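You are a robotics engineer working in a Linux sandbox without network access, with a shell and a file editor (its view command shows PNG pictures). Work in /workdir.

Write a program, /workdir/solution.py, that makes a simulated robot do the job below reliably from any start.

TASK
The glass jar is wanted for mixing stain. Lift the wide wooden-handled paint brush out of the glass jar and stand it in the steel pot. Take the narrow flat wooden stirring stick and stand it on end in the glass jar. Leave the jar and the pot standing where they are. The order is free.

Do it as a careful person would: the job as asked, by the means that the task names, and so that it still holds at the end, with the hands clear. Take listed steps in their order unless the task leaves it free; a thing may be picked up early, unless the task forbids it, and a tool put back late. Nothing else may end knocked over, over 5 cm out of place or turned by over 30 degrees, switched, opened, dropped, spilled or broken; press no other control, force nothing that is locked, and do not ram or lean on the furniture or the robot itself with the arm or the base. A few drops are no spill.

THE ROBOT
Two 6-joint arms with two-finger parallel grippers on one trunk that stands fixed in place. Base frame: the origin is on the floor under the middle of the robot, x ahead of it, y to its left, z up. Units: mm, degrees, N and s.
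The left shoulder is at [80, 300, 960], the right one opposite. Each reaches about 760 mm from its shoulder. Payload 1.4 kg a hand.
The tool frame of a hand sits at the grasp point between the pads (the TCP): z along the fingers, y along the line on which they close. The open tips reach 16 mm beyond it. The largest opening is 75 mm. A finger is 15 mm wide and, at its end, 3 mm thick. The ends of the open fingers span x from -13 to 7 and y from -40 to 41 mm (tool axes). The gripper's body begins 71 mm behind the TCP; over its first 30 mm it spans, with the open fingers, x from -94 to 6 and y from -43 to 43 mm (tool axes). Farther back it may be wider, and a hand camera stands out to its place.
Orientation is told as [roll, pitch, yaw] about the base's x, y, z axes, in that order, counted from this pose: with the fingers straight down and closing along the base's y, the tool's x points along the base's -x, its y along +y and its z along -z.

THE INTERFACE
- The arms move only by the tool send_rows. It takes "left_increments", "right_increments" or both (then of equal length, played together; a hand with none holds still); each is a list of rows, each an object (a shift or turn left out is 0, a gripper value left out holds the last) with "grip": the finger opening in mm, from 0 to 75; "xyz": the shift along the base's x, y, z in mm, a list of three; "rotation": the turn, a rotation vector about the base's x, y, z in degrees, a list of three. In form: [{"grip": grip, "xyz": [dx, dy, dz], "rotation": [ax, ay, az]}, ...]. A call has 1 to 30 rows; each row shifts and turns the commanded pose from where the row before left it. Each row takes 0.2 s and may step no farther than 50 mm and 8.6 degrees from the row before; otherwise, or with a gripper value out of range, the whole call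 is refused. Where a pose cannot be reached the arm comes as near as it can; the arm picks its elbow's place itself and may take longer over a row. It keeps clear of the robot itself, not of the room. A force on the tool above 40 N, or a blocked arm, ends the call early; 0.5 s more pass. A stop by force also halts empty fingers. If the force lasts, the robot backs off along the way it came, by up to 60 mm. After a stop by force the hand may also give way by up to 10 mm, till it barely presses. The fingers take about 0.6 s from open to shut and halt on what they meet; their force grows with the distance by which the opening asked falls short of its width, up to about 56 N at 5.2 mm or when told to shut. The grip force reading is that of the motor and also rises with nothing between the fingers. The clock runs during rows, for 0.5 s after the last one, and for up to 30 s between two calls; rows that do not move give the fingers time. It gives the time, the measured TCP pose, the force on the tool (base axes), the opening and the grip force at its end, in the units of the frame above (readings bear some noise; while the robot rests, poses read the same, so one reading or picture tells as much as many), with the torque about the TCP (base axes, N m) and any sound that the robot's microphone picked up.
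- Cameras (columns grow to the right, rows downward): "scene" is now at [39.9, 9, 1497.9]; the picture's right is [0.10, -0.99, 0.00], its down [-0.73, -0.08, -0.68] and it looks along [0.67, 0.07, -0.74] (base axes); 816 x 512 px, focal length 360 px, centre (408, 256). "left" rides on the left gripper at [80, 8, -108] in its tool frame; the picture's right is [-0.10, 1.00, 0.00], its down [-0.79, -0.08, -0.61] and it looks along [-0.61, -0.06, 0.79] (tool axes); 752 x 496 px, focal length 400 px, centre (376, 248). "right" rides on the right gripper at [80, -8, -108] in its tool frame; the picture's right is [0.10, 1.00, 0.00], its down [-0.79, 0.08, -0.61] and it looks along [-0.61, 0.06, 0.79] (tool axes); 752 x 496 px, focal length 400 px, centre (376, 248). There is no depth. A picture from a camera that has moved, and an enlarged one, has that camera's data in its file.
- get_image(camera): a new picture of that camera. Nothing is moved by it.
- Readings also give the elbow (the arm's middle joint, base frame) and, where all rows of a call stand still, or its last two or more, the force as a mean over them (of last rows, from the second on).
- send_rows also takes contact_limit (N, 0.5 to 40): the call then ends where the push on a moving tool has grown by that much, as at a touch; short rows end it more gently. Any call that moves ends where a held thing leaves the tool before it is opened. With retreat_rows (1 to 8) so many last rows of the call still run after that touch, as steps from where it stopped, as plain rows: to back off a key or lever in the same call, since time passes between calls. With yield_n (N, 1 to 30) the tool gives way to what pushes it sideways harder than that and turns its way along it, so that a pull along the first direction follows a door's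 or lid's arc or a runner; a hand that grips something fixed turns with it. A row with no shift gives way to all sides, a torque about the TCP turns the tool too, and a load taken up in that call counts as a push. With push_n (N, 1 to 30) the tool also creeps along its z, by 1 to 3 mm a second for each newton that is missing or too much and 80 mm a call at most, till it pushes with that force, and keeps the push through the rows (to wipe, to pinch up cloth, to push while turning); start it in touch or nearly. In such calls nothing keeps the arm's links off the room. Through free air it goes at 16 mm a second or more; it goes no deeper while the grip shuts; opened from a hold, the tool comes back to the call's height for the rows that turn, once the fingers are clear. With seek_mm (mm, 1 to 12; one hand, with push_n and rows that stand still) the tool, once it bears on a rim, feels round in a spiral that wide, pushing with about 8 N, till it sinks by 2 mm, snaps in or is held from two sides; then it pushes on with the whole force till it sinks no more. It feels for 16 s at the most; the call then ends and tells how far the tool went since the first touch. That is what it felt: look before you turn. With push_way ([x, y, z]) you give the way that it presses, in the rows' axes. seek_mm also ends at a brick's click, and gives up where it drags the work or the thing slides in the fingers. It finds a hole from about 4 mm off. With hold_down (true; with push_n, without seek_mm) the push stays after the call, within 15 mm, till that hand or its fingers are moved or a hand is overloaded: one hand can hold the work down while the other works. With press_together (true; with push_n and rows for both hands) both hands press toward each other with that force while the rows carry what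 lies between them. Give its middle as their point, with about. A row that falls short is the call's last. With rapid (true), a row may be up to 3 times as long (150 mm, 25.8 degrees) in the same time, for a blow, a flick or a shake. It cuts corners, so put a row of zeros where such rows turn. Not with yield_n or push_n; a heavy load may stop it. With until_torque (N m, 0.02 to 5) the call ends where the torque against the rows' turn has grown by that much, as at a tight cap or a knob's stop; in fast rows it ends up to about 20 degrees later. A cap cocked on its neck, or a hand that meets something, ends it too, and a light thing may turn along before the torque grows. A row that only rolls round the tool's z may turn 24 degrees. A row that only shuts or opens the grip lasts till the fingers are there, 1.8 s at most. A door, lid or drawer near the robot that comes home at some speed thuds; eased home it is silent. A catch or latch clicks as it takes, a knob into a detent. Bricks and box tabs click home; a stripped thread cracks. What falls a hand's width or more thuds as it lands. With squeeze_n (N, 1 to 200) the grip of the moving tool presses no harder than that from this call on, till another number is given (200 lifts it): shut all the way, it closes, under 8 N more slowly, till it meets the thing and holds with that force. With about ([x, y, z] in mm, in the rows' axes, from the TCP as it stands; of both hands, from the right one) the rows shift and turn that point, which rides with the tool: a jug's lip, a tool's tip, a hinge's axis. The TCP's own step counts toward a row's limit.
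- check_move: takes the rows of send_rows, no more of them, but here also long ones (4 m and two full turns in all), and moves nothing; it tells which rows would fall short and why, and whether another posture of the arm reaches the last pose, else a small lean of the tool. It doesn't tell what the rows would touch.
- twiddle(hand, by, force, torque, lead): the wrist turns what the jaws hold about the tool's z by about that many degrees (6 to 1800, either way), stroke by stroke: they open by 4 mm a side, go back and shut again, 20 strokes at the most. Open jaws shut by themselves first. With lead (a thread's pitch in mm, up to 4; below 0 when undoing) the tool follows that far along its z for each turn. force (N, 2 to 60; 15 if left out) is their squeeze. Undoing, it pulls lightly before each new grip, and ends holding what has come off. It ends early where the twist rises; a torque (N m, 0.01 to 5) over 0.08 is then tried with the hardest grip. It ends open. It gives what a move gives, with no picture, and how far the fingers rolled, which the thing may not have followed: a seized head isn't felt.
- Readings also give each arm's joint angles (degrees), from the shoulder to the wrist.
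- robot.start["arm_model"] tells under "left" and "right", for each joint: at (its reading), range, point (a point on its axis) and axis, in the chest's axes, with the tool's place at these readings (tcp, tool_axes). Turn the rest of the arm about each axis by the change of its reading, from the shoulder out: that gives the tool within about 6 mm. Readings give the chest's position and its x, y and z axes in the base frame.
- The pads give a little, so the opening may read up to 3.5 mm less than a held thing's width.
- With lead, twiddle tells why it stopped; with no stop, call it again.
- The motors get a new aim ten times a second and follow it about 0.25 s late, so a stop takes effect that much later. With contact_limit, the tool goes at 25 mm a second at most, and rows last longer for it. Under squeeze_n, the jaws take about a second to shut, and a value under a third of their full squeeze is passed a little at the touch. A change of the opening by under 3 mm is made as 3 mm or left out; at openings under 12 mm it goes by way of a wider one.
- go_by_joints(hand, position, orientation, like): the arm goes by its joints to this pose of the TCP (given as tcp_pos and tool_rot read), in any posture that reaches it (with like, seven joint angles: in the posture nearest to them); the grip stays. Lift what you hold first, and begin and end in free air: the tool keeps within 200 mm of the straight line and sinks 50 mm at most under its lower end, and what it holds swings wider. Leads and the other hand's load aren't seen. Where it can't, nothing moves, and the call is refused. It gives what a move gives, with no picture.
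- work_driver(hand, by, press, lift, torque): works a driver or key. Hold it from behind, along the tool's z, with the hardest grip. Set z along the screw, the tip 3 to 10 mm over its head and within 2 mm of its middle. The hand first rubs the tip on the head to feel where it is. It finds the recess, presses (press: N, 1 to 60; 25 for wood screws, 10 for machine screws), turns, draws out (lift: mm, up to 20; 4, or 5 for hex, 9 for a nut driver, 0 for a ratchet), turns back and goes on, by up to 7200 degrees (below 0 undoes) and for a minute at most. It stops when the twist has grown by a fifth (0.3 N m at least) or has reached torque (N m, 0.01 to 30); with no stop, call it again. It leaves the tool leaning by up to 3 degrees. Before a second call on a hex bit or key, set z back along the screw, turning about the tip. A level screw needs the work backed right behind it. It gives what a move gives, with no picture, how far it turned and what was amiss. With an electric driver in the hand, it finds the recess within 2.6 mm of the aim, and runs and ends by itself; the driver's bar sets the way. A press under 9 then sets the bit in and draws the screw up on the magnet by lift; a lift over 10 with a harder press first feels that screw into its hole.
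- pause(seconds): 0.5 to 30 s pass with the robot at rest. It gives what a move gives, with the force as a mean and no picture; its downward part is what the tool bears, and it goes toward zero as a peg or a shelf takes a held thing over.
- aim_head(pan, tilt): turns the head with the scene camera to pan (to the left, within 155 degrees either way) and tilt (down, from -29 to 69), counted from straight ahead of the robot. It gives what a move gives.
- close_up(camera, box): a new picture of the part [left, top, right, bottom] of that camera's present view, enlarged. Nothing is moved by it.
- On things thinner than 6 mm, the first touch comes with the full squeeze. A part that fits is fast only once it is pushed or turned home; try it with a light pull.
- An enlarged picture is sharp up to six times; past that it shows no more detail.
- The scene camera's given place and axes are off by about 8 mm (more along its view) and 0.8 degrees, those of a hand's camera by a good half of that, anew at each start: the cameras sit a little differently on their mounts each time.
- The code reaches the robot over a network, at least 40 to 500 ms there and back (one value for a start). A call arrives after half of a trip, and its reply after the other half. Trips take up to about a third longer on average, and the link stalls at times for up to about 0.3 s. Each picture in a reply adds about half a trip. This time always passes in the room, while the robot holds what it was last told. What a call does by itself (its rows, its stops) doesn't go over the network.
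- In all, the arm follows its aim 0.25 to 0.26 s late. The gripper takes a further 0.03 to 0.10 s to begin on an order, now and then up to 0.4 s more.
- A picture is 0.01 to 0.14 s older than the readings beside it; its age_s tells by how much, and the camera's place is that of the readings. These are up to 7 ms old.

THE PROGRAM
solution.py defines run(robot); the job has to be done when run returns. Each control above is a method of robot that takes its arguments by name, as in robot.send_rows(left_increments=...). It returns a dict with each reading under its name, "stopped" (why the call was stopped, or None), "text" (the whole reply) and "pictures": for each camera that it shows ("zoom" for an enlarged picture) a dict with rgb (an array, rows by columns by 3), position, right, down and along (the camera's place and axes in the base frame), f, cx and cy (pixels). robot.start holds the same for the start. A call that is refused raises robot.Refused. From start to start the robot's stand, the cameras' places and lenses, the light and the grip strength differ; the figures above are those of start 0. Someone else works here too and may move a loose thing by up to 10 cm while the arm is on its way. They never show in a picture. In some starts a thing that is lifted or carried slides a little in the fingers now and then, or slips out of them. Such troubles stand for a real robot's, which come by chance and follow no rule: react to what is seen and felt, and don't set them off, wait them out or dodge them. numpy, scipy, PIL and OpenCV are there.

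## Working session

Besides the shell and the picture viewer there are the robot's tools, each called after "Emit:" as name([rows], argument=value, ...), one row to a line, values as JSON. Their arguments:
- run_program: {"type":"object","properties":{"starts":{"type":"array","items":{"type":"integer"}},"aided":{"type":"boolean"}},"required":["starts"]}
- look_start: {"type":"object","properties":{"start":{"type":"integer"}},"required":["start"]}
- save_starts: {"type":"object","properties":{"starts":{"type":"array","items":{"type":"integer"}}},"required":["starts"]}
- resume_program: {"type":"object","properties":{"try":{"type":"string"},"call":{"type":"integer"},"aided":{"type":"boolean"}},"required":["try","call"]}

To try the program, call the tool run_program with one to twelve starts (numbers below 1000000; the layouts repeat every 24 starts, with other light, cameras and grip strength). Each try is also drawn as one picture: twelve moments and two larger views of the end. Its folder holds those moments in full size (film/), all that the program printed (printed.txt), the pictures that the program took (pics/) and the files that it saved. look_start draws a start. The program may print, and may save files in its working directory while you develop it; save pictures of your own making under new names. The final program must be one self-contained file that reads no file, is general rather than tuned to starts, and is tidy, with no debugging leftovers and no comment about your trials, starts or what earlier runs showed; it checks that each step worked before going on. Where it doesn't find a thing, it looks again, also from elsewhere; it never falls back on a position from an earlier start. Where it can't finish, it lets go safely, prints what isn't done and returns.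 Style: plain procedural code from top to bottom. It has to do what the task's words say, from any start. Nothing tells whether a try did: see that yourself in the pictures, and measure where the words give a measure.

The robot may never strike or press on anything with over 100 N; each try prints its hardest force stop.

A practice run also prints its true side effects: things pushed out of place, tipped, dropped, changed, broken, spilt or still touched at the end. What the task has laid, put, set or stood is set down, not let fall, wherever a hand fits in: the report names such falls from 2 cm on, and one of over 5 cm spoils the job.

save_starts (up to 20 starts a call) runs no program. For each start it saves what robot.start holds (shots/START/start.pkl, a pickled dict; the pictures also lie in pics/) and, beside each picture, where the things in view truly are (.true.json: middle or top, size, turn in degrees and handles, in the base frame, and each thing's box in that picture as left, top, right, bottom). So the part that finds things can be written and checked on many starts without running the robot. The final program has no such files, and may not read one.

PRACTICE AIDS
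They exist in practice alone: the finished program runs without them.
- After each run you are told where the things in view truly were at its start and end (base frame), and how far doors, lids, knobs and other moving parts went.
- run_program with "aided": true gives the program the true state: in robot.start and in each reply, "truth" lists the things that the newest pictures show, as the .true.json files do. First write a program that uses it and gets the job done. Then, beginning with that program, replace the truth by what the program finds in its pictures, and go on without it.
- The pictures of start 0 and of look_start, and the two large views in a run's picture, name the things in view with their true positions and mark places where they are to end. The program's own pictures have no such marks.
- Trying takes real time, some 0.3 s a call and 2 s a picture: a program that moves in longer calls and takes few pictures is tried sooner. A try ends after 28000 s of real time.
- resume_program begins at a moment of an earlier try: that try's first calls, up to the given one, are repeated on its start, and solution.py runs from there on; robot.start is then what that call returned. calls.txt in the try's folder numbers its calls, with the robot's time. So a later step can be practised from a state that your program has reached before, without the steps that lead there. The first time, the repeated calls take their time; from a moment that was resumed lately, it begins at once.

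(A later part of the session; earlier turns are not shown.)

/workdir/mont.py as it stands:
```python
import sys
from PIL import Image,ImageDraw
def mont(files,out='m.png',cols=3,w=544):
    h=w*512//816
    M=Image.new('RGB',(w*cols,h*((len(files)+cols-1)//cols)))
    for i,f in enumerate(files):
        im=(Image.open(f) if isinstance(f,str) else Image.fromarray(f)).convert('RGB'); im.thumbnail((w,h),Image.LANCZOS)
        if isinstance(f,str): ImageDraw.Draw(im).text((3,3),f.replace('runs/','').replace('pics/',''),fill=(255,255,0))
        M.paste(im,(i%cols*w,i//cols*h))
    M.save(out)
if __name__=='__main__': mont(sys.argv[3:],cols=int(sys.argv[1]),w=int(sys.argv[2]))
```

View /workdir/m.png

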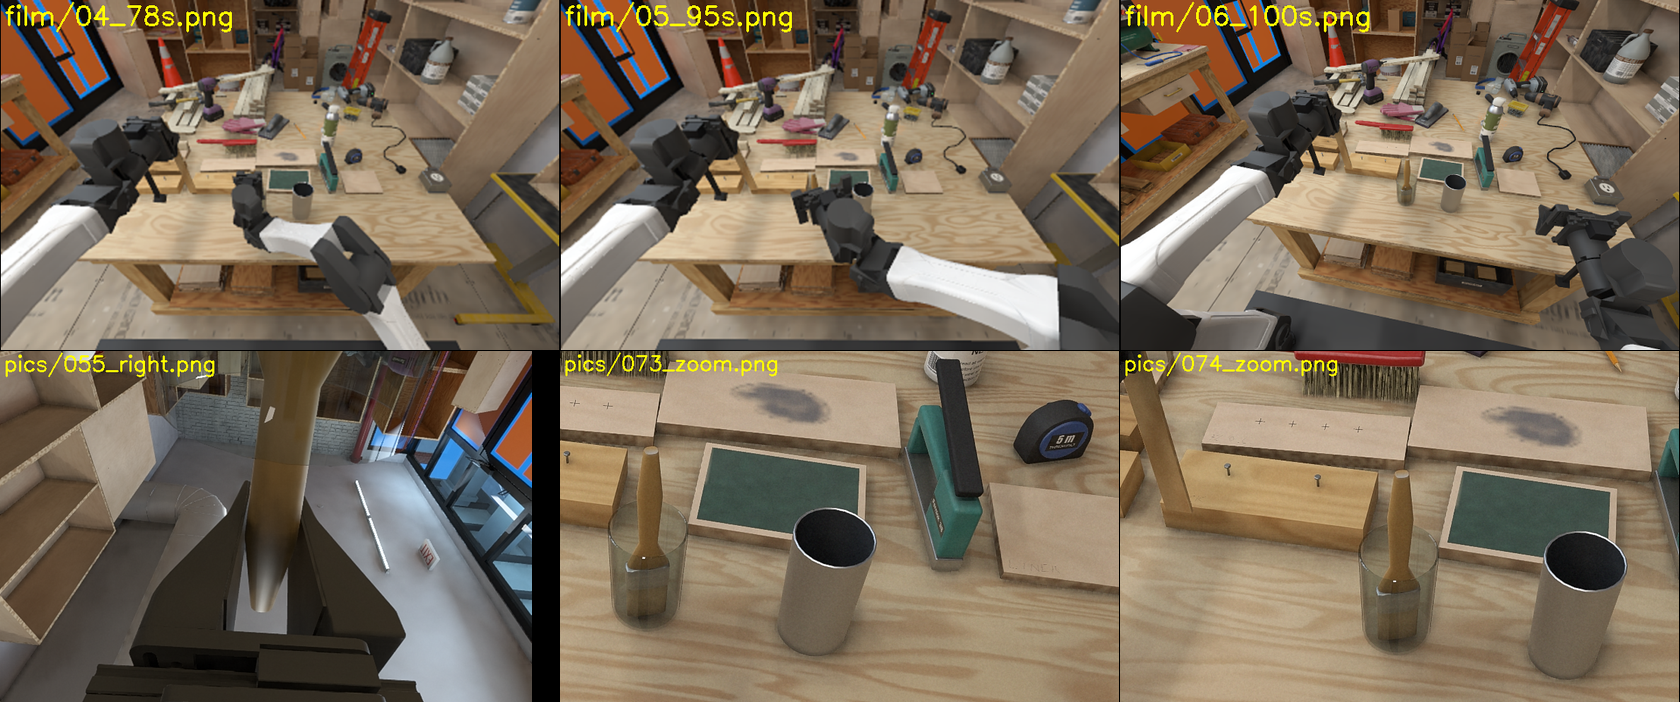

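Emit:
run_program(starts=[5012,5013,5014,5015,6000,6001,6002,6003,70012,70013,70014,70015], aided=false)

```text
start 5012: the program ran to its end; ended at 167 s after 117 calls; force stops 0; side effects: none; picture: runs/036_start5012/film.png
truly, at the start (base frame, mm): stain brush middle [650.0, 80.0, 959.0], turned -90.0 degrees; stick pot middle [650.0, -80.0, 915.0], turned -90.0 degrees; stir stick middle [625.0, -80.0, 975.0], turned -90.0 degrees; brush jar middle [650.0, 80.0, 905.0], turned -90.0 degrees; toe kick block middle [785.0, 240.0, 869.0], turned -90.0 degrees; drawer liner panel middle [810.0, -340.0, 856.0], turned -90.0 degrees; staple gun middle [830.0, -200.0, 894.0], turned -82.0 degrees; wall cleat middle [775.0, 530.0, 869.0], turned -88.0 degrees; staple gun lever middle [829.0, -200.0, 967.0], turned to -0.0 degrees (shut 0.0, open 19.0)
truly, at the end (base frame, mm): stain brush middle [651.0, -78.0, 959.0], turned -75.0 degrees; stick pot middle [650.0, -80.0, 915.0], turned -90.0 degrees; stir stick middle [624.0, 93.0, 978.0], turned -116.0 degrees; brush jar middle [650.0, 80.0, 905.0], turned -90.0 degrees; toe kick block middle [785.0, 240.0, 869.0], turned -90.0 degrees; nail middle [795.0, 190.0, 898.0], slid to 0.0 (shut 0.0, open 14.0); staple gun lever middle [829.0, -200.0, 967.0], turned to -0.0 degrees (shut 0.0, open 19.0)
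truly, parts that move: staple gun lever turns from 0 (shut) to 19 (open) degrees: -0 at the start, -0 to -0 on the way, -0 at the end; nail slides from 0 (shut) to 14 (open) mm: 0 at the start, 0 to 0 on the way, 0 at the end
Done: the brush stands in the pot and the stick in the jar.

start 5013: the program ran to its end; ended at 283 s after 232 calls; force stops 0; side effects: none; picture: runs/036_start5013/film.png
truly, at the start (base frame, mm): stain brush middle [550.0, 80.0, 959.0], turned -90.0 degrees; stick pot middle [550.0, -80.0, 915.0], turned -90.0 degrees; stir stick middle [525.0, -80.0, 975.0], turned -90.0 degrees; brush jar middle [550.0, 80.0, 905.0], turned -90.0 degrees; toe kick block middle [685.0, 240.0, 869.0], turned -90.0 degrees; drawer liner panel middle [710.0, -340.0, 856.0], turned -90.0 degrees; staple gun middle [730.0, -200.0, 894.0], turned -82.0 degrees; staple gun lever middle [729.0, -200.0, 967.0], turned to -0.0 degrees (shut 0.0, open 19.0); wall cleat middle [675.0, 530.0, 869.0], turned -88.0 degrees; felted display panel middle [710.0, -40.0, 859.0], turned -92.0 degrees; shelf pin rail middle [810.0, 230.0, 859.0], turned -87.0 degrees
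truly, at the end (base frame, mm): stain brush middle [398.0, -382.0, 858.0], turned -2.0 degrees; stick pot middle [549.0, -83.0, 915.0], turned -89.0 degrees; stir stick middle [435.0, 353.0, 852.0], turned -179.0 degrees; brush jar middle [548.0, 83.0, 905.0], turned -83.0 degrees; staple gun lever middle [729.0, -200.0, 967.0], turned to -0.0 degrees (shut 0.0, open 19.0); staple gun middle [730.0, -200.0, 894.0], turned -82.0 degrees; drawer liner panel middle [710.0, -340.0, 856.0], turned -90.0 degrees; toe kick block middle [685.0, 240.0, 869.0], turned -90.0 degrees; wall cleat middle [675.0, 530.0, 869.0], turned -88.0 degrees; felted display panel middle [710.0, -40.0, 859.0], turned -92.0 degrees
truly, parts that move: staple gun lever turns from 0 (shut) to 19 (open) degrees: -0 at the start, -0 to -0 on the way, -0 at the end; nail slides from 0 (shut) to 14 (open) mm: 0 at the start, 0 to 0 on the way, 0 at the end; spray adhesive button slides from 0 (shut) to 3 (open) mm: -0 at the start, -0 to -0 on the way, -0 at the end
Setback: the brush does not come to stand on the floor of the pot
Setback: the pot is not to be seen
Setback: the pot is not to be seen
Setback: the pot is not to be seen
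Setback: the pot is not to be seen
Setback: the pot is not to be seen
Setback: the pot is not to be seen
Setback: the pot is not to be seen
Not done: the stick is not seen to stand in the jar.
Not done: the brush is not seen to stand in the pot.

start 5014: the program ran to its end; ended at 183 s after 127 calls; force stops 0; side effects: none; picture: runs/036_start5014/film.png
truly, at the start (base frame, mm): stain brush middle [600.0, 130.0, 959.0], turned -90.0 degrees; stick pot middle [600.0, -30.0, 915.0], turned -90.0 degrees; stir stick middle [575.0, -30.0, 975.0], turned -90.0 degrees; brush jar middle [600.0, 130.0, 905.0], turned -90.0 degrees; toe kick block middle [735.0, 290.0, 869.0], turned -90.0 degrees; drawer liner panel middle [760.0, -290.0, 856.0], turned -90.0 degrees; staple gun middle [780.0, -150.0, 894.0], turned -82.0 degrees; staple gun lever middle [779.0, -150.0, 967.0], turned to -0.0 degrees (shut 0.0, open 19.0); wall cleat middle [725.0, 580.0, 869.0], turned -88.0 degrees
truly, at the end (base frame, mm): stain brush middle [600.0, -31.0, 959.0], turned -87.0 degrees; stick pot middle [600.0, -30.0, 915.0], turned -90.0 degrees; stir stick middle [568.0, 136.0, 979.0], turned -106.0 degrees; brush jar middle [596.0, 129.0, 905.0], turned -93.0 degrees; nail middle [745.0, 240.0, 898.0], slid to 0.0 (shut 0.0, open 14.0); toe kick block middle [735.0, 290.0, 869.0], turned -90.0 degrees; drawer liner panel middle [760.0, -290.0, 856.0], turned -90.0 degrees; staple gun lever middle [779.0, -150.0, 967.0], turned to -0.0 degrees (shut 0.0, open 19.0); staple gun middle [780.0, -150.0, 894.0], turned -82.0 degrees
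truly, parts that move: staple gun lever turns from 0 (shut) to 19 (open) degrees: -0 at the start, -0 to -0 on the way, -0 at the end; nail slides from 0 (shut) to 14 (open) mm: 0 at the start, 0 to 0 on the way, 0 at the end
Done: the brush stands in the pot and the stick in the jar.

start 5015: the program ran to its end; ended at 178 s after 123 calls; force stops 0; side effects: none; picture: runs/036_start5015/film.png
truly, at the start (base frame, mm): stain brush middle [600.0, 80.0, 959.0], turned -90.0 degrees; stick pot middle [600.0, -80.0, 915.0], turned -90.0 degrees; stir stick middle [575.0, -80.0, 975.0], turned -90.0 degrees; brush jar middle [600.0, 80.0, 905.0], turned -90.0 degrees; toe kick block middle [735.0, 240.0, 869.0], turned -90.0 degrees; drawer liner panel middle [760.0, -340.0, 856.0], turned -90.0 degrees; staple gun middle [780.0, -200.0, 894.0], turned -82.0 degrees; wall cleat middle [725.0, 530.0, 869.0], turned -88.0 degrees; staple gun lever middle [779.0, -200.0, 967.0], turned to -0.0 degrees (shut 0.0, open 19.0); felted display panel middle [760.0, -40.0, 859.0], turned -92.0 degrees
truly, at the end (base frame, mm): stain brush middle [600.0, -79.0, 959.0], turned -67.0 degrees; stick pot middle [600.0, -80.0, 915.0], turned -90.0 degrees; stir stick middle [573.0, 89.0, 979.0], turned -108.0 degrees; brush jar middle [600.0, 81.0, 905.0], turned -88.0 degrees; toe kick block middle [735.0, 240.0, 869.0], turned -90.0 degrees; staple gun lever middle [779.0, -200.0, 967.0], turned to -0.0 degrees (shut 0.0, open 19.0); staple gun middle [780.0, -200.0, 894.0], turned -82.0 degrees; drawer liner panel middle [760.0, -340.0, 856.0], turned -90.0 degrees; wall cleat middle [725.0, 530.0, 869.0], turned -88.0 degrees
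truly, parts that move: staple gun lever turns from 0 (shut) to 19 (open) degrees: -0 at the start, -0 to -0 on the way, -0 at the end; nail slides from 0 (shut) to 14 (open) mm: 0 at the start, 0 to 0 on the way, 0 at the end
Done: the brush stands in the pot and the stick in the jar.

start 6000: the program ran to its end; ended at 171 s after 118 calls; force stops 0; side effects: none; picture: runs/036_start6000/film.png
truly, at the start (base frame, mm): stain brush middle [650.0, 80.0, 959.0], turned -90.0 degrees; stick pot middle [650.0, -80.0, 915.0], turned -90.0 degrees; stir stick middle [625.0, -80.0, 975.0], turned -90.0 degrees; brush jar middle [650.0, 80.0, 905.0], turned -90.0 degrees; toe kick block middle [785.0, 240.0, 869.0], turned -90.0 degrees; drawer liner panel middle [810.0, -340.0, 856.0], turned -90.0 degrees; staple gun middle [830.0, -200.0, 894.0], turned -82.0 degrees; wall cleat middle [775.0, 530.0, 869.0], turned -88.0 degrees; staple gun lever middle [829.0, -200.0, 967.0], turned to -0.0 degrees (shut 0.0, open 19.0)
truly, at the end (base frame, mm): stain brush middle [648.0, -79.0, 959.0], turned -80.0 degrees; stick pot middle [650.0, -80.0, 915.0], turned -90.0 degrees; stir stick middle [623.0, 90.0, 979.0], turned -111.0 degrees; brush jar middle [650.0, 80.0, 905.0], turned -90.0 degrees; toe kick block middle [785.0, 240.0, 869.0], turned -90.0 degrees
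truly, parts that move: staple gun lever turns from 0 (shut) to 19 (open) degrees: -0 at the start, -0 to -0 on the way, -0 at the end; nail slides from 0 (shut) to 14 (open) mm: 0 at the start, 0 to 0 on the way, 0 at the end
Done: the brush stands in the pot and the stick in the jar.

start 6001: the program ran to its end; ended at 157 s after 114 calls; force stops 0; side effects: none; picture: runs/036_start6001/film.png
truly, at the start (base frame, mm): stain brush middle [550.0, 80.0, 959.0], turned -90.0 degrees; stick pot middle [550.0, -80.0, 915.0], turned -90.0 degrees; stir stick middle [525.0, -80.0, 975.0], turned -90.0 degrees; brush jar middle [550.0, 80.0, 905.0], turned -90.0 degrees; toe kick block middle [685.0, 240.0, 869.0], turned -90.0 degrees; drawer liner panel middle [710.0, -340.0, 856.0], turned -90.0 degrees; staple gun middle [730.0, -200.0, 894.0], turned -82.0 degrees; staple gun lever middle [729.0, -200.0, 967.0], turned to -0.0 degrees (shut 0.0, open 19.0); wall cleat middle [675.0, 530.0, 869.0], turned -88.0 degrees; felted display panel middle [710.0, -40.0, 859.0], turned -92.0 degrees; shelf pin rail middle [810.0, 230.0, 859.0], turned -87.0 degrees
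truly, at the end (base frame, mm): stain brush middle [550.0, -82.0, 959.0], turned -66.0 degrees; stick pot middle [550.0, -80.0, 915.0], turned -90.0 degrees; stir stick middle [524.0, 93.0, 979.0], turned -114.0 degrees; brush jar middle [550.0, 80.0, 905.0], turned -90.0 degrees; staple gun lever middle [729.0, -200.0, 967.0], turned to -0.0 degrees (shut 0.0, open 19.0); toe kick block middle [685.0, 240.0, 869.0], turned -90.0 degrees; staple gun middle [730.0, -200.0, 894.0], turned -82.0 degrees; nail middle [695.0, 190.0, 898.0], slid to 0.0 (shut 0.0, open 14.0); drawer liner panel middle [710.0, -340.0, 856.0], turned -90.0 degrees; wall cleat middle [675.0, 530.0, 869.0], turned -88.0 degrees; felted display panel middle [710.0, -40.0, 859.0], turned -92.0 degrees
truly, parts that move: staple gun lever turns from 0 (shut) to 19 (open) degrees: -0 at the start, -0 to -0 on the way, -0 at the end; nail slides from 0 (shut) to 14 (open) mm: 0 at the start, 0 to 0 on the way, 0 at the end
Done: the brush stands in the pot and the stick in the jar.

start 6002: the program ran to its end; ended at 183 s after 124 calls; force stops 0; side effects: none; picture: runs/036_start6002/film.png
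truly, at the start (base frame, mm): stain brush middle [600.0, 130.0, 959.0], turned -90.0 degrees; stick pot middle [600.0, -30.0, 915.0], turned -90.0 degrees; stir stick middle [575.0, -30.0, 975.0], turned -90.0 degrees; brush jar middle [600.0, 130.0, 905.0], turned -90.0 degrees; toe kick block middle [735.0, 290.0, 869.0], turned -90.0 degrees; drawer liner panel middle [760.0, -290.0, 856.0], turned -90.0 degrees; staple gun middle [780.0, -150.0, 894.0], turned -82.0 degrees; staple gun lever middle [779.0, -150.0, 967.0], turned to -0.0 degrees (shut 0.0, open 19.0); wall cleat middle [725.0, 580.0, 869.0], turned -88.0 degrees
truly, at the end (base frame, mm): stain brush middle [596.0, -31.0, 959.0], turned -76.0 degrees; stick pot middle [600.0, -30.0, 915.0], turned -90.0 degrees; stir stick middle [572.0, 139.0, 978.0], turned -108.0 degrees; brush jar middle [600.0, 130.0, 905.0], turned -90.0 degrees; nail middle [745.0, 240.0, 898.0], slid to 0.0 (shut 0.0, open 14.0); toe kick block middle [735.0, 290.0, 869.0], turned -90.0 degrees; staple gun lever middle [779.0, -150.0, 967.0], turned to -0.0 degrees (shut 0.0, open 19.0)
truly, parts that move: staple gun lever turns from 0 (shut) to 19 (open) degrees: -0 at the start, -0 to -0 on the way, -0 at the end; nail slides from 0 (shut) to 14 (open) mm: 0 at the start, 0 to 0 on the way, 0 at the end
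Done: the brush stands in the pot and the stick in the jar.

start 6003: the program ran to its end; ended at 152 s after 113 calls; force stops 0; side effects: none; picture: runs/036_start6003/film.png
truly, at the start (base frame, mm): stain brush middle [600.0, 80.0, 959.0], turned -90.0 degrees; stick pot middle [600.0, -80.0, 915.0], turned -90.0 degrees; stir stick middle [575.0, -80.0, 975.0], turned -90.0 degrees; brush jar middle [600.0, 80.0, 905.0], turned -90.0 degrees; toe kick block middle [735.0, 240.0, 869.0], turned -90.0 degrees; drawer liner panel middle [760.0, -340.0, 856.0], turned -90.0 degrees; staple gun middle [780.0, -200.0, 894.0], turned -82.0 degrees; wall cleat middle [725.0, 530.0, 869.0], turned -88.0 degrees; staple gun lever middle [779.0, -200.0, 967.0], turned to -0.0 degrees (shut 0.0, open 19.0); felted display panel middle [760.0, -40.0, 859.0], turned -92.0 degrees
truly, at the end (base frame, mm): stain brush middle [604.0, -82.0, 959.0], turned -70.0 degrees; stick pot middle [600.0, -80.0, 915.0], turned -90.0 degrees; stir stick middle [574.0, 88.0, 979.0], turned -110.0 degrees; brush jar middle [600.0, 80.0, 905.0], turned -90.0 degrees; toe kick block middle [735.0, 240.0, 869.0], turned -90.0 degrees; staple gun lever middle [779.0, -200.0, 967.0], turned to -0.0 degrees (shut 0.0, open 19.0); staple gun middle [780.0, -200.0, 894.0], turned -82.0 degrees; drawer liner panel middle [760.0, -340.0, 856.0], turned -90.0 degrees; wall cleat middle [725.0, 530.0, 869.0], turned -88.0 degrees
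truly, parts that move: staple gun lever turns from 0 (shut) to 19 (open) degrees: -0 at the start, -0 to -0 on the way, -0 at the end; nail slides from 0 (shut) to 14 (open) mm: 0 at the start, 0 to 0 on the way, 0 at the end; spray adhesive button slides from 0 (shut) to 3 (open) mm: -0 at the start, -0 to -0 on the way, -0 at the end
Done: the brush stands in the pot and the stick in the jar.

start 70012: the program ran to its end; ended at 173 s after 123 calls; force stops 0; side effects: none; picture: runs/036_start70012/film.png
truly, at the start (base frame, mm): stain brush middle [650.0, 80.0, 959.0], turned -90.0 degrees; stick pot middle [650.0, -80.0, 915.0], turned -90.0 degrees; stir stick middle [625.0, -80.0, 975.0], turned -90.0 degrees; brush jar middle [650.0, 80.0, 905.0], turned -90.0 degrees; toe kick block middle [785.0, 240.0, 869.0], turned -90.0 degrees; drawer liner panel middle [810.0, -340.0, 856.0], turned -90.0 degrees; staple gun middle [830.0, -200.0, 894.0], turned -82.0 degrees; wall cleat middle [775.0, 530.0, 869.0], turned -88.0 degrees
truly, at the end (base frame, mm): stain brush middle [645.0, -79.0, 959.0], turned -83.0 degrees; stick pot middle [650.0, -80.0, 915.0], turned -90.0 degrees; stir stick middle [623.0, 90.0, 979.0], turned -109.0 degrees; brush jar middle [650.0, 80.0, 905.0], turned -90.0 degrees; toe kick block middle [785.0, 240.0, 869.0], turned -90.0 degrees; nail middle [795.0, 190.0, 898.0], slid to 0.0 (shut 0.0, open 14.0)
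truly, parts that move: staple gun lever turns from 0 (shut) to 19 (open) degrees: -0 at the start, -0 to -0 on the way, -0 at the end; nail slides from 0 (shut) to 14 (open) mm: 0 at the start, 0 to 0 on the way, 0 at the end
Done: the brush stands in the pot and the stick in the jar.

start 70013: the program ran to its end; ended at 196 s after 127 calls; force stops 0; side effects: none; picture: runs/036_start70013/film.png
truly, at the start (base frame, mm): stain brush middle [550.0, 80.0, 959.0], turned -90.0 degrees; stick pot middle [550.0, -80.0, 915.0], turned -90.0 degrees; stir stick middle [525.0, -80.0, 975.0], turned -90.0 degrees; brush jar middle [550.0, 80.0, 905.0], turned -90.0 degrees; toe kick block middle [685.0, 240.0, 869.0], turned -90.0 degrees; drawer liner panel middle [710.0, -340.0, 856.0], turned -90.0 degrees; staple gun middle [730.0, -200.0, 894.0], turned -82.0 degrees; staple gun lever middle [729.0, -200.0, 967.0], turned to -0.0 degrees (shut 0.0, open 19.0); wall cleat middle [675.0, 530.0, 869.0], turned -88.0 degrees; felted display panel middle [710.0, -40.0, 859.0], turned -92.0 degrees; shelf pin rail middle [810.0, 230.0, 859.0], turned -87.0 degrees
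truly, at the end (base frame, mm): stain brush middle [550.0, -81.0, 959.0], turned -64.0 degrees; stick pot middle [550.0, -80.0, 915.0], turned -90.0 degrees; stir stick middle [525.0, 96.0, 978.0], turned -116.0 degrees; brush jar middle [550.0, 80.0, 905.0], turned -90.0 degrees; toe kick block middle [685.0, 240.0, 869.0], turned -90.0 degrees; nail middle [695.0, 190.0, 898.0], slid to 0.0 (shut 0.0, open 14.0); staple gun lever middle [729.0, -200.0, 967.0], turned to -0.0 degrees (shut 0.0, open 19.0); staple gun middle [730.0, -200.0, 894.0], turned -82.0 degrees; drawer liner panel middle [710.0, -340.0, 856.0], turned -90.0 degrees; wall cleat middle [675.0, 530.0, 869.0], turned -88.0 degrees
truly, parts that move: staple gun lever turns from 0 (shut) to 19 (open) degrees: -0 at the start, -0 to -0 on the way, -0 at the end; nail slides from 0 (shut) to 14 (open) mm: 0 at the start, 0 to 0 on the way, 0 at the end
Done: the brush stands in the pot and the stick in the jar.

start 70014: the program ran to its end; ended at 161 s after 119 calls; force stops 0; side effects: none; picture: runs/036_start70014/film.png
truly, at the start (base frame, mm): stain brush middle [600.0, 130.0, 959.0], turned -90.0 degrees; stick pot middle [600.0, -30.0, 915.0], turned -90.0 degrees; stir stick middle [575.0, -30.0, 975.0], turned -90.0 degrees; brush jar middle [600.0, 130.0, 905.0], turned -90.0 degrees; toe kick block middle [735.0, 290.0, 869.0], turned -90.0 degrees; drawer liner panel middle [760.0, -290.0, 856.0], turned -90.0 degrees; staple gun middle [780.0, -150.0, 894.0], turned -82.0 degrees; staple gun lever middle [779.0, -150.0, 967.0], turned to -0.0 degrees (shut 0.0, open 19.0); wall cleat middle [725.0, 580.0, 869.0], turned -88.0 degrees
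truly, at the end (base frame, mm): stain brush middle [597.0, -32.0, 959.0], turned -77.0 degrees; stick pot middle [600.0, -30.0, 915.0], turned -90.0 degrees; stir stick middle [572.0, 137.0, 979.0], turned -107.0 degrees; brush jar middle [600.0, 130.0, 905.0], turned -90.0 degrees; nail middle [745.0, 240.0, 898.0], slid to 0.0 (shut 0.0, open 14.0); toe kick block middle [735.0, 290.0, 869.0], turned -90.0 degrees; staple gun lever middle [779.0, -150.0, 967.0], turned to -0.0 degrees (shut 0.0, open 19.0); drawer liner panel middle [760.0, -290.0, 856.0], turned -90.0 degrees; staple gun middle [780.0, -150.0, 894.0], turned -82.0 degrees
truly, parts that move: staple gun lever turns from 0 (shut) to 19 (open) degrees: -0 at the start, -0 to -0 on the way, -0 at the end; nail slides from 0 (shut) to 14 (open) mm: 0 at the start, 0 to 0 on the way, 0 at the end
Done: the brush stands in the pot and the stick in the jar.

start 70015: the program ran to its end; ended at 171 s after 126 calls; force stops 0; side effects: none; picture: runs/036_start70015/film.png
truly, at the start (base frame, mm): stain brush middle [600.0, 80.0, 959.0], turned -90.0 degrees; stick pot middle [600.0, -80.0, 915.0], turned -90.0 degrees; stir stick middle [575.0, -80.0, 975.0], turned -90.0 degrees; brush jar middle [600.0, 80.0, 905.0], turned -90.0 degrees; toe kick block middle [735.0, 240.0, 869.0], turned -90.0 degrees; drawer liner panel middle [760.0, -340.0, 856.0], turned -90.0 degrees; staple gun middle [780.0, -200.0, 894.0], turned -82.0 degrees; wall cleat middle [725.0, 530.0, 869.0], turned -88.0 degrees; staple gun lever middle [779.0, -200.0, 967.0], turned to -0.0 degrees (shut 0.0, open 19.0); felted display panel middle [760.0, -40.0, 859.0], turned -92.0 degrees
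truly, at the end (base frame, mm): stain brush middle [596.0, -81.0, 959.0], turned -69.0 degrees; stick pot middle [600.0, -80.0, 915.0], turned -90.0 degrees; stir stick middle [573.0, 91.0, 978.0], turned -110.0 degrees; brush jar middle [600.0, 80.0, 905.0], turned -90.0 degrees; toe kick block middle [735.0, 240.0, 869.0], turned -90.0 degrees; nail middle [745.0, 190.0, 898.0], slid to 0.0 (shut 0.0, open 14.0); staple gun lever middle [779.0, -200.0, 967.0], turned to -0.0 degrees (shut 0.0, open 19.0); staple gun middle [780.0, -200.0, 894.0], turned -82.0 degrees; drawer liner panel middle [760.0, -340.0, 856.0], turned -90.0 degrees; wall cleat middle [725.0, 530.0, 869.0], turned -88.0 degrees
truly, parts that move: staple gun lever turns from 0 (shut) to 19 (open) degrees: -0 at the start, -0 to -0 on the way, -0 at the end; nail slides from 0 (shut) to 14 (open) mm: 0 at the start, 0 to 0 on the way, 0 at the end
Done: the brush stands in the pot and the stick in the jar.
```

View /workdir/runs/036_start5013/film.png

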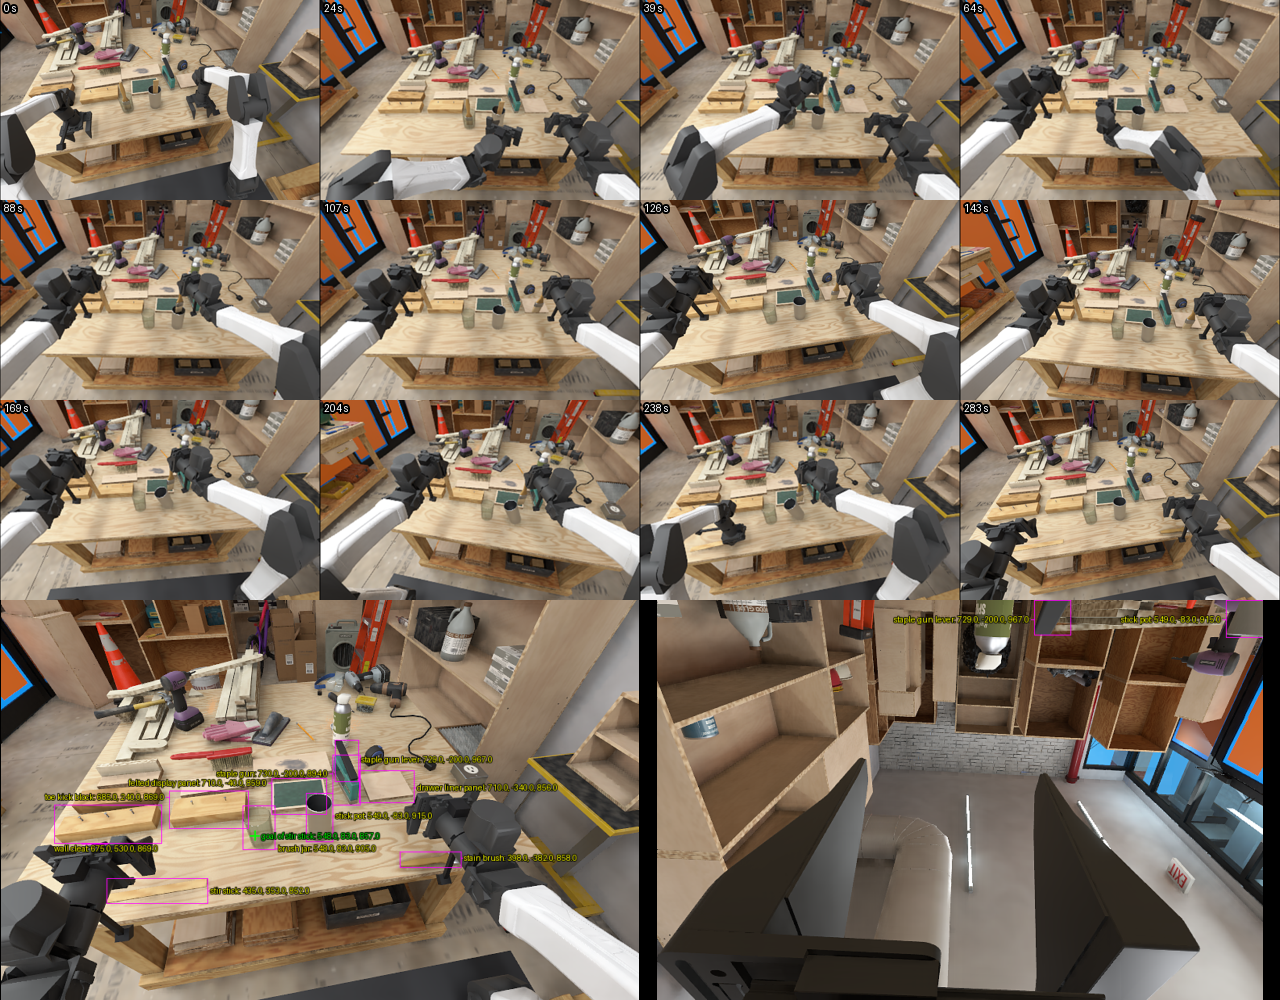

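```bash
cd /workdir && d=runs/036_start5013; ls $d/pics | grep png | tr '\n' ' '; echo; cut -c1-200 $d/calls.txt | sed -n 40,135p | awk '{printf "%s:%s:%s  ", $1,$2,$4}'; echo; cat build.sh
```

```text
000_left.png 000_right.png 000_scene.png 002_left.png 007_right.png 012_scene.png 013_zoom.png 014_zoom.png 015_zoom.png 016_zoom.png 021_left.png 025_left.png 027_left.png 030_left.png 034_left.png 039_left.png 040_zoom.png 046_right.png 048_right.png 050_right.png 053_right.png 057_right.png 059_right.png 063_right.png 064_zoom.png 068_right.png 069_zoom.png 084_left.png 086_left.png 088_right.png 091_right.png 093_scene.png 094_zoom.png 095_zoom.png 098_right.png 099_zoom.png 101_zoom.png 102_zoom.png 104_left.png 106_left.png 108_right.png 111_right.png 113_scene.png 114_zoom.png 115_zoom.png 118_right.png 119_zoom.png 120_zoom.png 121_zoom.png 124_left.png 126_left.png 128_right.png 130_right.png 133_scene.png 134_zoom.png 135_zoom.png 138_right.png 139_zoom.png 140_zoom.png 141_zoom.png 144_left.png 146_left.png 148_right.png 150_right.png 153_scene.png 154_zoom.png 155_zoom.png 158_right.png 159_zoom.png 160_zoom.png 161_zoom.png 163_left.png 166_left.png 168_right.png 170_right.png 172_scene.png 173_zoom.png 174_zoom.png 177_right.png 178_zoom.png 179_zoom.png 180_zoom.png 182_left.png 185_left.png 187_right.png 189_right.png 191_scene.png 192_zoom.png 193_zoom.png 196_right.png 197_zoom.png 198_zoom.png 199_zoom.png 201_left.png 203_left.png 206_right.png 208_right.png 210_scene.png 211_zoom.png 212_zoom.png 215_right.png 216_zoom.png 217_zoom.png 218_zoom.png 220_left.png 222_left.png 244_right.png 246_right.png 
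40:61.4:send_rows  41:61.5:get_image  42:63.6:send_rows  43:63.7:get_image  44:69.5:send_rows  45:70.7:send_rows  46:70.8:get_image  47:72.9:send_rows  48:73.0:get_image  49:76.6:send_rows  50:77.6:send_rows  51:77.7:get_image  52:78.5:close_up  53:81.3:send_rows  54:82.5:send_rows  55:82.6:get_image  56:83.4:close_up  57:85.8:send_rows  58:87.2:send_rows  59:88.4:send_rows  60:89.6:send_rows  61:90.8:send_rows  62:92.2:send_rows  63:93.6:send_rows  64:95.0:send_rows  65:96.1:send_rows  66:98.5:send_rows  67:99.6:pause  68:99.7:get_image  69:101.3:send_rows  70:101.6:get_image  71:103.0:pause  72:103.1:get_image  73:106.8:send_rows  74:107.0:get_image  75:108.9:aim_head  76:109.0:get_image  77:109.1:close_up  78:109.5:close_up  79:112.7:send_rows  80:113.9:send_rows  81:114.0:get_image  82:114.9:close_up  83:115.2:close_up  84:115.7:close_up  85:117.1:pause  86:117.2:get_image  87:118.5:send_rows  88:118.6:get_image  89:120.1:pause  90:120.2:get_image  91:123.9:send_rows  92:124.0:get_image  93:125.9:aim_head  94:126.0:get_image  95:126.2:close_up  96:126.6:close_up  97:129.8:send_rows  98:130.8:send_rows  99:130.9:get_image  100:131.7:close_up  101:132.0:close_up  102:132.5:close_up  103:133.8:pause  104:133.9:get_image  105:135.3:send_rows  106:135.4:get_image  107:136.9:pause  108:137.0:get_image  109:140.7:send_rows  110:140.8:get_image  111:142.6:aim_head  112:142.7:get_image  113:142.9:close_up  114:143.2:close_up  115:146.5:send_rows  116:147.7:send_rows  117:147.8:get_image  118:148.6:close_up  119:148.9:close_up  120:149.5:close_up  121:150.8:pause  122:150.9:get_image  123:152.3:send_rows  124:152.4:get_image  125:153.8:pause  126:153.9:get_image  127:157.6:send_rows  128:157.7:get_image  129:159.7:aim_head  130:159.8:get_image  131:160.0:close_up  132:160.3:close_up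  133:163.5:send_rows  134:164.7:send_rows  135:164.8:get_image  
cd /workdir; cat vis.py ctl.py > main.py
if [ "$1" = final ]; then cp main.py solution.py; else cat main.py wrap.py $2 > solution.py; fi
python3 -c "import ast;ast.parse(open('solution.py').read())"
```

```bash
cd /workdir && python3 - <<'E'
import numpy as np, cv2
from PIL import Image
from mont import mont
d='runs/036_start5013/pics/'
fs=['064_zoom','069_zoom','095_zoom','099_zoom','102_zoom','119_zoom','063_right','088_right','098_right']
ims=[]
for f in fs:
    im=np.array(Image.open(d+f+'.png').convert('RGB'));cv2.putText(im,f,(5,28),0,1,(255,255,0),2);ims.append(im)
mont(ims,cols=3,w=620)
E
cat wrap.py; ls *.py
```

```text
# ======== development wrapper
import pickle, sys, time, traceback
_LOG = open('log.txt', 'w'); _DATA = []; _S = {}; _FITS = []
def _log(*a): _LOG.write(' '.join(map(str, a)) + '\n'); _LOG.flush()
def _r(x, n=0): return np.round(np.array(x, float), n).astype(int if n == 0 else float).tolist()
def _stack():
    return '>'.join(f.name for f in traceback.extract_stack() if f.name in globals() and not f.name.startswith('_') and f.name not in ('run', 'fit', 'send', 'move', 'note'))
def _truth():
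    o = ''
    for n in ('stain brush', 'stir stick'):
        if n in _S: t = _S[n]; o += f" {n.split()[1]} {_r(t['centre'])} y{t['yaw']:.0f} t{t['tilt']} f{t['foot_top_z'][0]:.0f}"
    for n in ('brush jar', 'stick pot'):
        if n in _S: o += f" {_r(_S[n]['centre'][:2])}"
    return o
class _Proxy:
    def __init__(s, robot):
        s.r = robot; s.Refused = robot.Refused; s.start = s.keep('start', {}, robot.start); s.n = 0
    def keep(s, name, kw, r):
        _S.update({k: v for k, v in r.items() if k not in ('pictures', 'truth')})
        for t in r.get('truth', []): _S[t['name']] = t
        for c, p in r.get('pictures', {}).items():
            _DATA.append(dict(cam=c, pic={k: v for k, v in p.items() if k != 'rgb'}, state=dict(_S), where=_stack()))
        if name in ('send_rows', 'go_by_joints'):
            h = 'left' if 'left_increments' in kw or kw.get('hand') == 'left' else 'right'
            _log(f"#{s.n} {_S['t']} {_stack()} {h[0]} {_r(_S[h+'_tcp_pos'])} F{_r(_S[h+'_ft_force'])} w{_S[h+'_gripper_width']} |{_truth()}",
                 'STOP ' + r['stopped'] if r['stopped'] else '', *['REACH ' + l[-70:] for l in r['text'].split('\n') if 'out of reach' in l or 'sound' in l or 'heard' in l])
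        if name == 'check_move': _log('CHECK', _stack(), r['text'][:260].replace('\n', ' '))
        return {k: v for k, v in r.items() if k != 'truth'}
    def __getattr__(s, name):
        def call(**kw):
            s.n += 1
            return s.keep(name, kw, getattr(s.r, name)(**kw))
        return call
_fit = fit
def fit(view, model, spread, *a, **k):
    t = time.process_time(); x, share = _fit(view, model, spread, *a, **k)
    _log(f"   fit{len(_FITS)} pic{len(_DATA)-1} {_stack()} {_r(x, 1)} {share:.2f} ({time.process_time()-t:.1f}s)")
    pieces, w, _ = model(x[None]); pl = in_picture(view, pieces)[0][0]
    _FITS.append(dict(pic=len(_DATA) - 1, where=_stack(), x=x, share=share, points=pl[w[0] > .05].astype(np.float32)))
    return x, share
_print = print
def print(*a): _log('PRINT', *a); _print(*a)
_centre_over = centre_over
def centre_over(robot, state, hold, vessel):
    _centre_over(robot, state, hold, vessel)
    f, a = held_in_room(state, hold)
    _log('HOVER', hold['rod']['name'], 'est foot-base', _r(f - state[vessel['name']]), 'est mid-base', _r(f + a[:, 2] * hold['rod']['length'] / 2 - state[vessel['name']]), '|', _truth())
_look_at_hold = look_at_hold
def look_at_hold(robot, state, hold):
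    _look_at_hold(robot, state, hold)
    f, a = hold['seen']; hgt = f[0] / -a[0, 2]
    _log('   HOLD', hold['rod']['name'], 'grip', _r(hgt), 'at', _r(f + hgt * a[:, 2]), 'axis', _r(np.degrees(a[1:, 2])), 'roll', _r(np.degrees(np.arctan2(a[2, 0], a[1, 0]))), 'w', hold['width'], 'footz', _r(held_in_room(state, hold)[0][2]), '|', _truth())
_lower = lower
def lower(robot, state, hold, vessel):
    h = _lower(robot, state, hold, vessel)
    _log('LOWERED', hold['rod']['name'], _r(h), '|', _truth())
    return h
_let_go = let_go
def let_go(robot, state, hand):
    _log('OPEN', hand, '|', _truth())
    _let_go(robot, state, hand)
_run = run
def run(robot):
    try: _run(_Proxy(robot))
    except Exception: _log(traceback.format_exc()); raise
    finally: pickle.dump(_DATA, open('data.pkl', 'wb')); pickle.dump(_FITS, open('fits.pkl', 'wb'))
aided0.py
brief.py
calib.py
calib2.py
ctl.py
ctl_v1.py
ctl_v2.py
ctl_v3.py
ctl_v4.py
ctl_v5a.py
dbg.py
ed.py
ends.py
final_v4.py
final_v5.py
holds.py
hook_away.py
hook_drop.py
hook_giveup.py
hook_miss.py
hook_mix.py
hook_rel.py
hook_slide.py
hook_stick.py
kin.py
main.py
mont.py
q.py
rect.py
rel.py
show.py
solution.py
t1.py
t10.py
t11.py
t12.py
t13.py
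t2.py
t3.py
t4.py
t5.py
t6.py
t7.py
t8.py
t9.py
tab.py
trial.py
vis.py
vis_v2.py
vis_v3.py
vis_v4.py
vis_v5a.py
wrap.py
```

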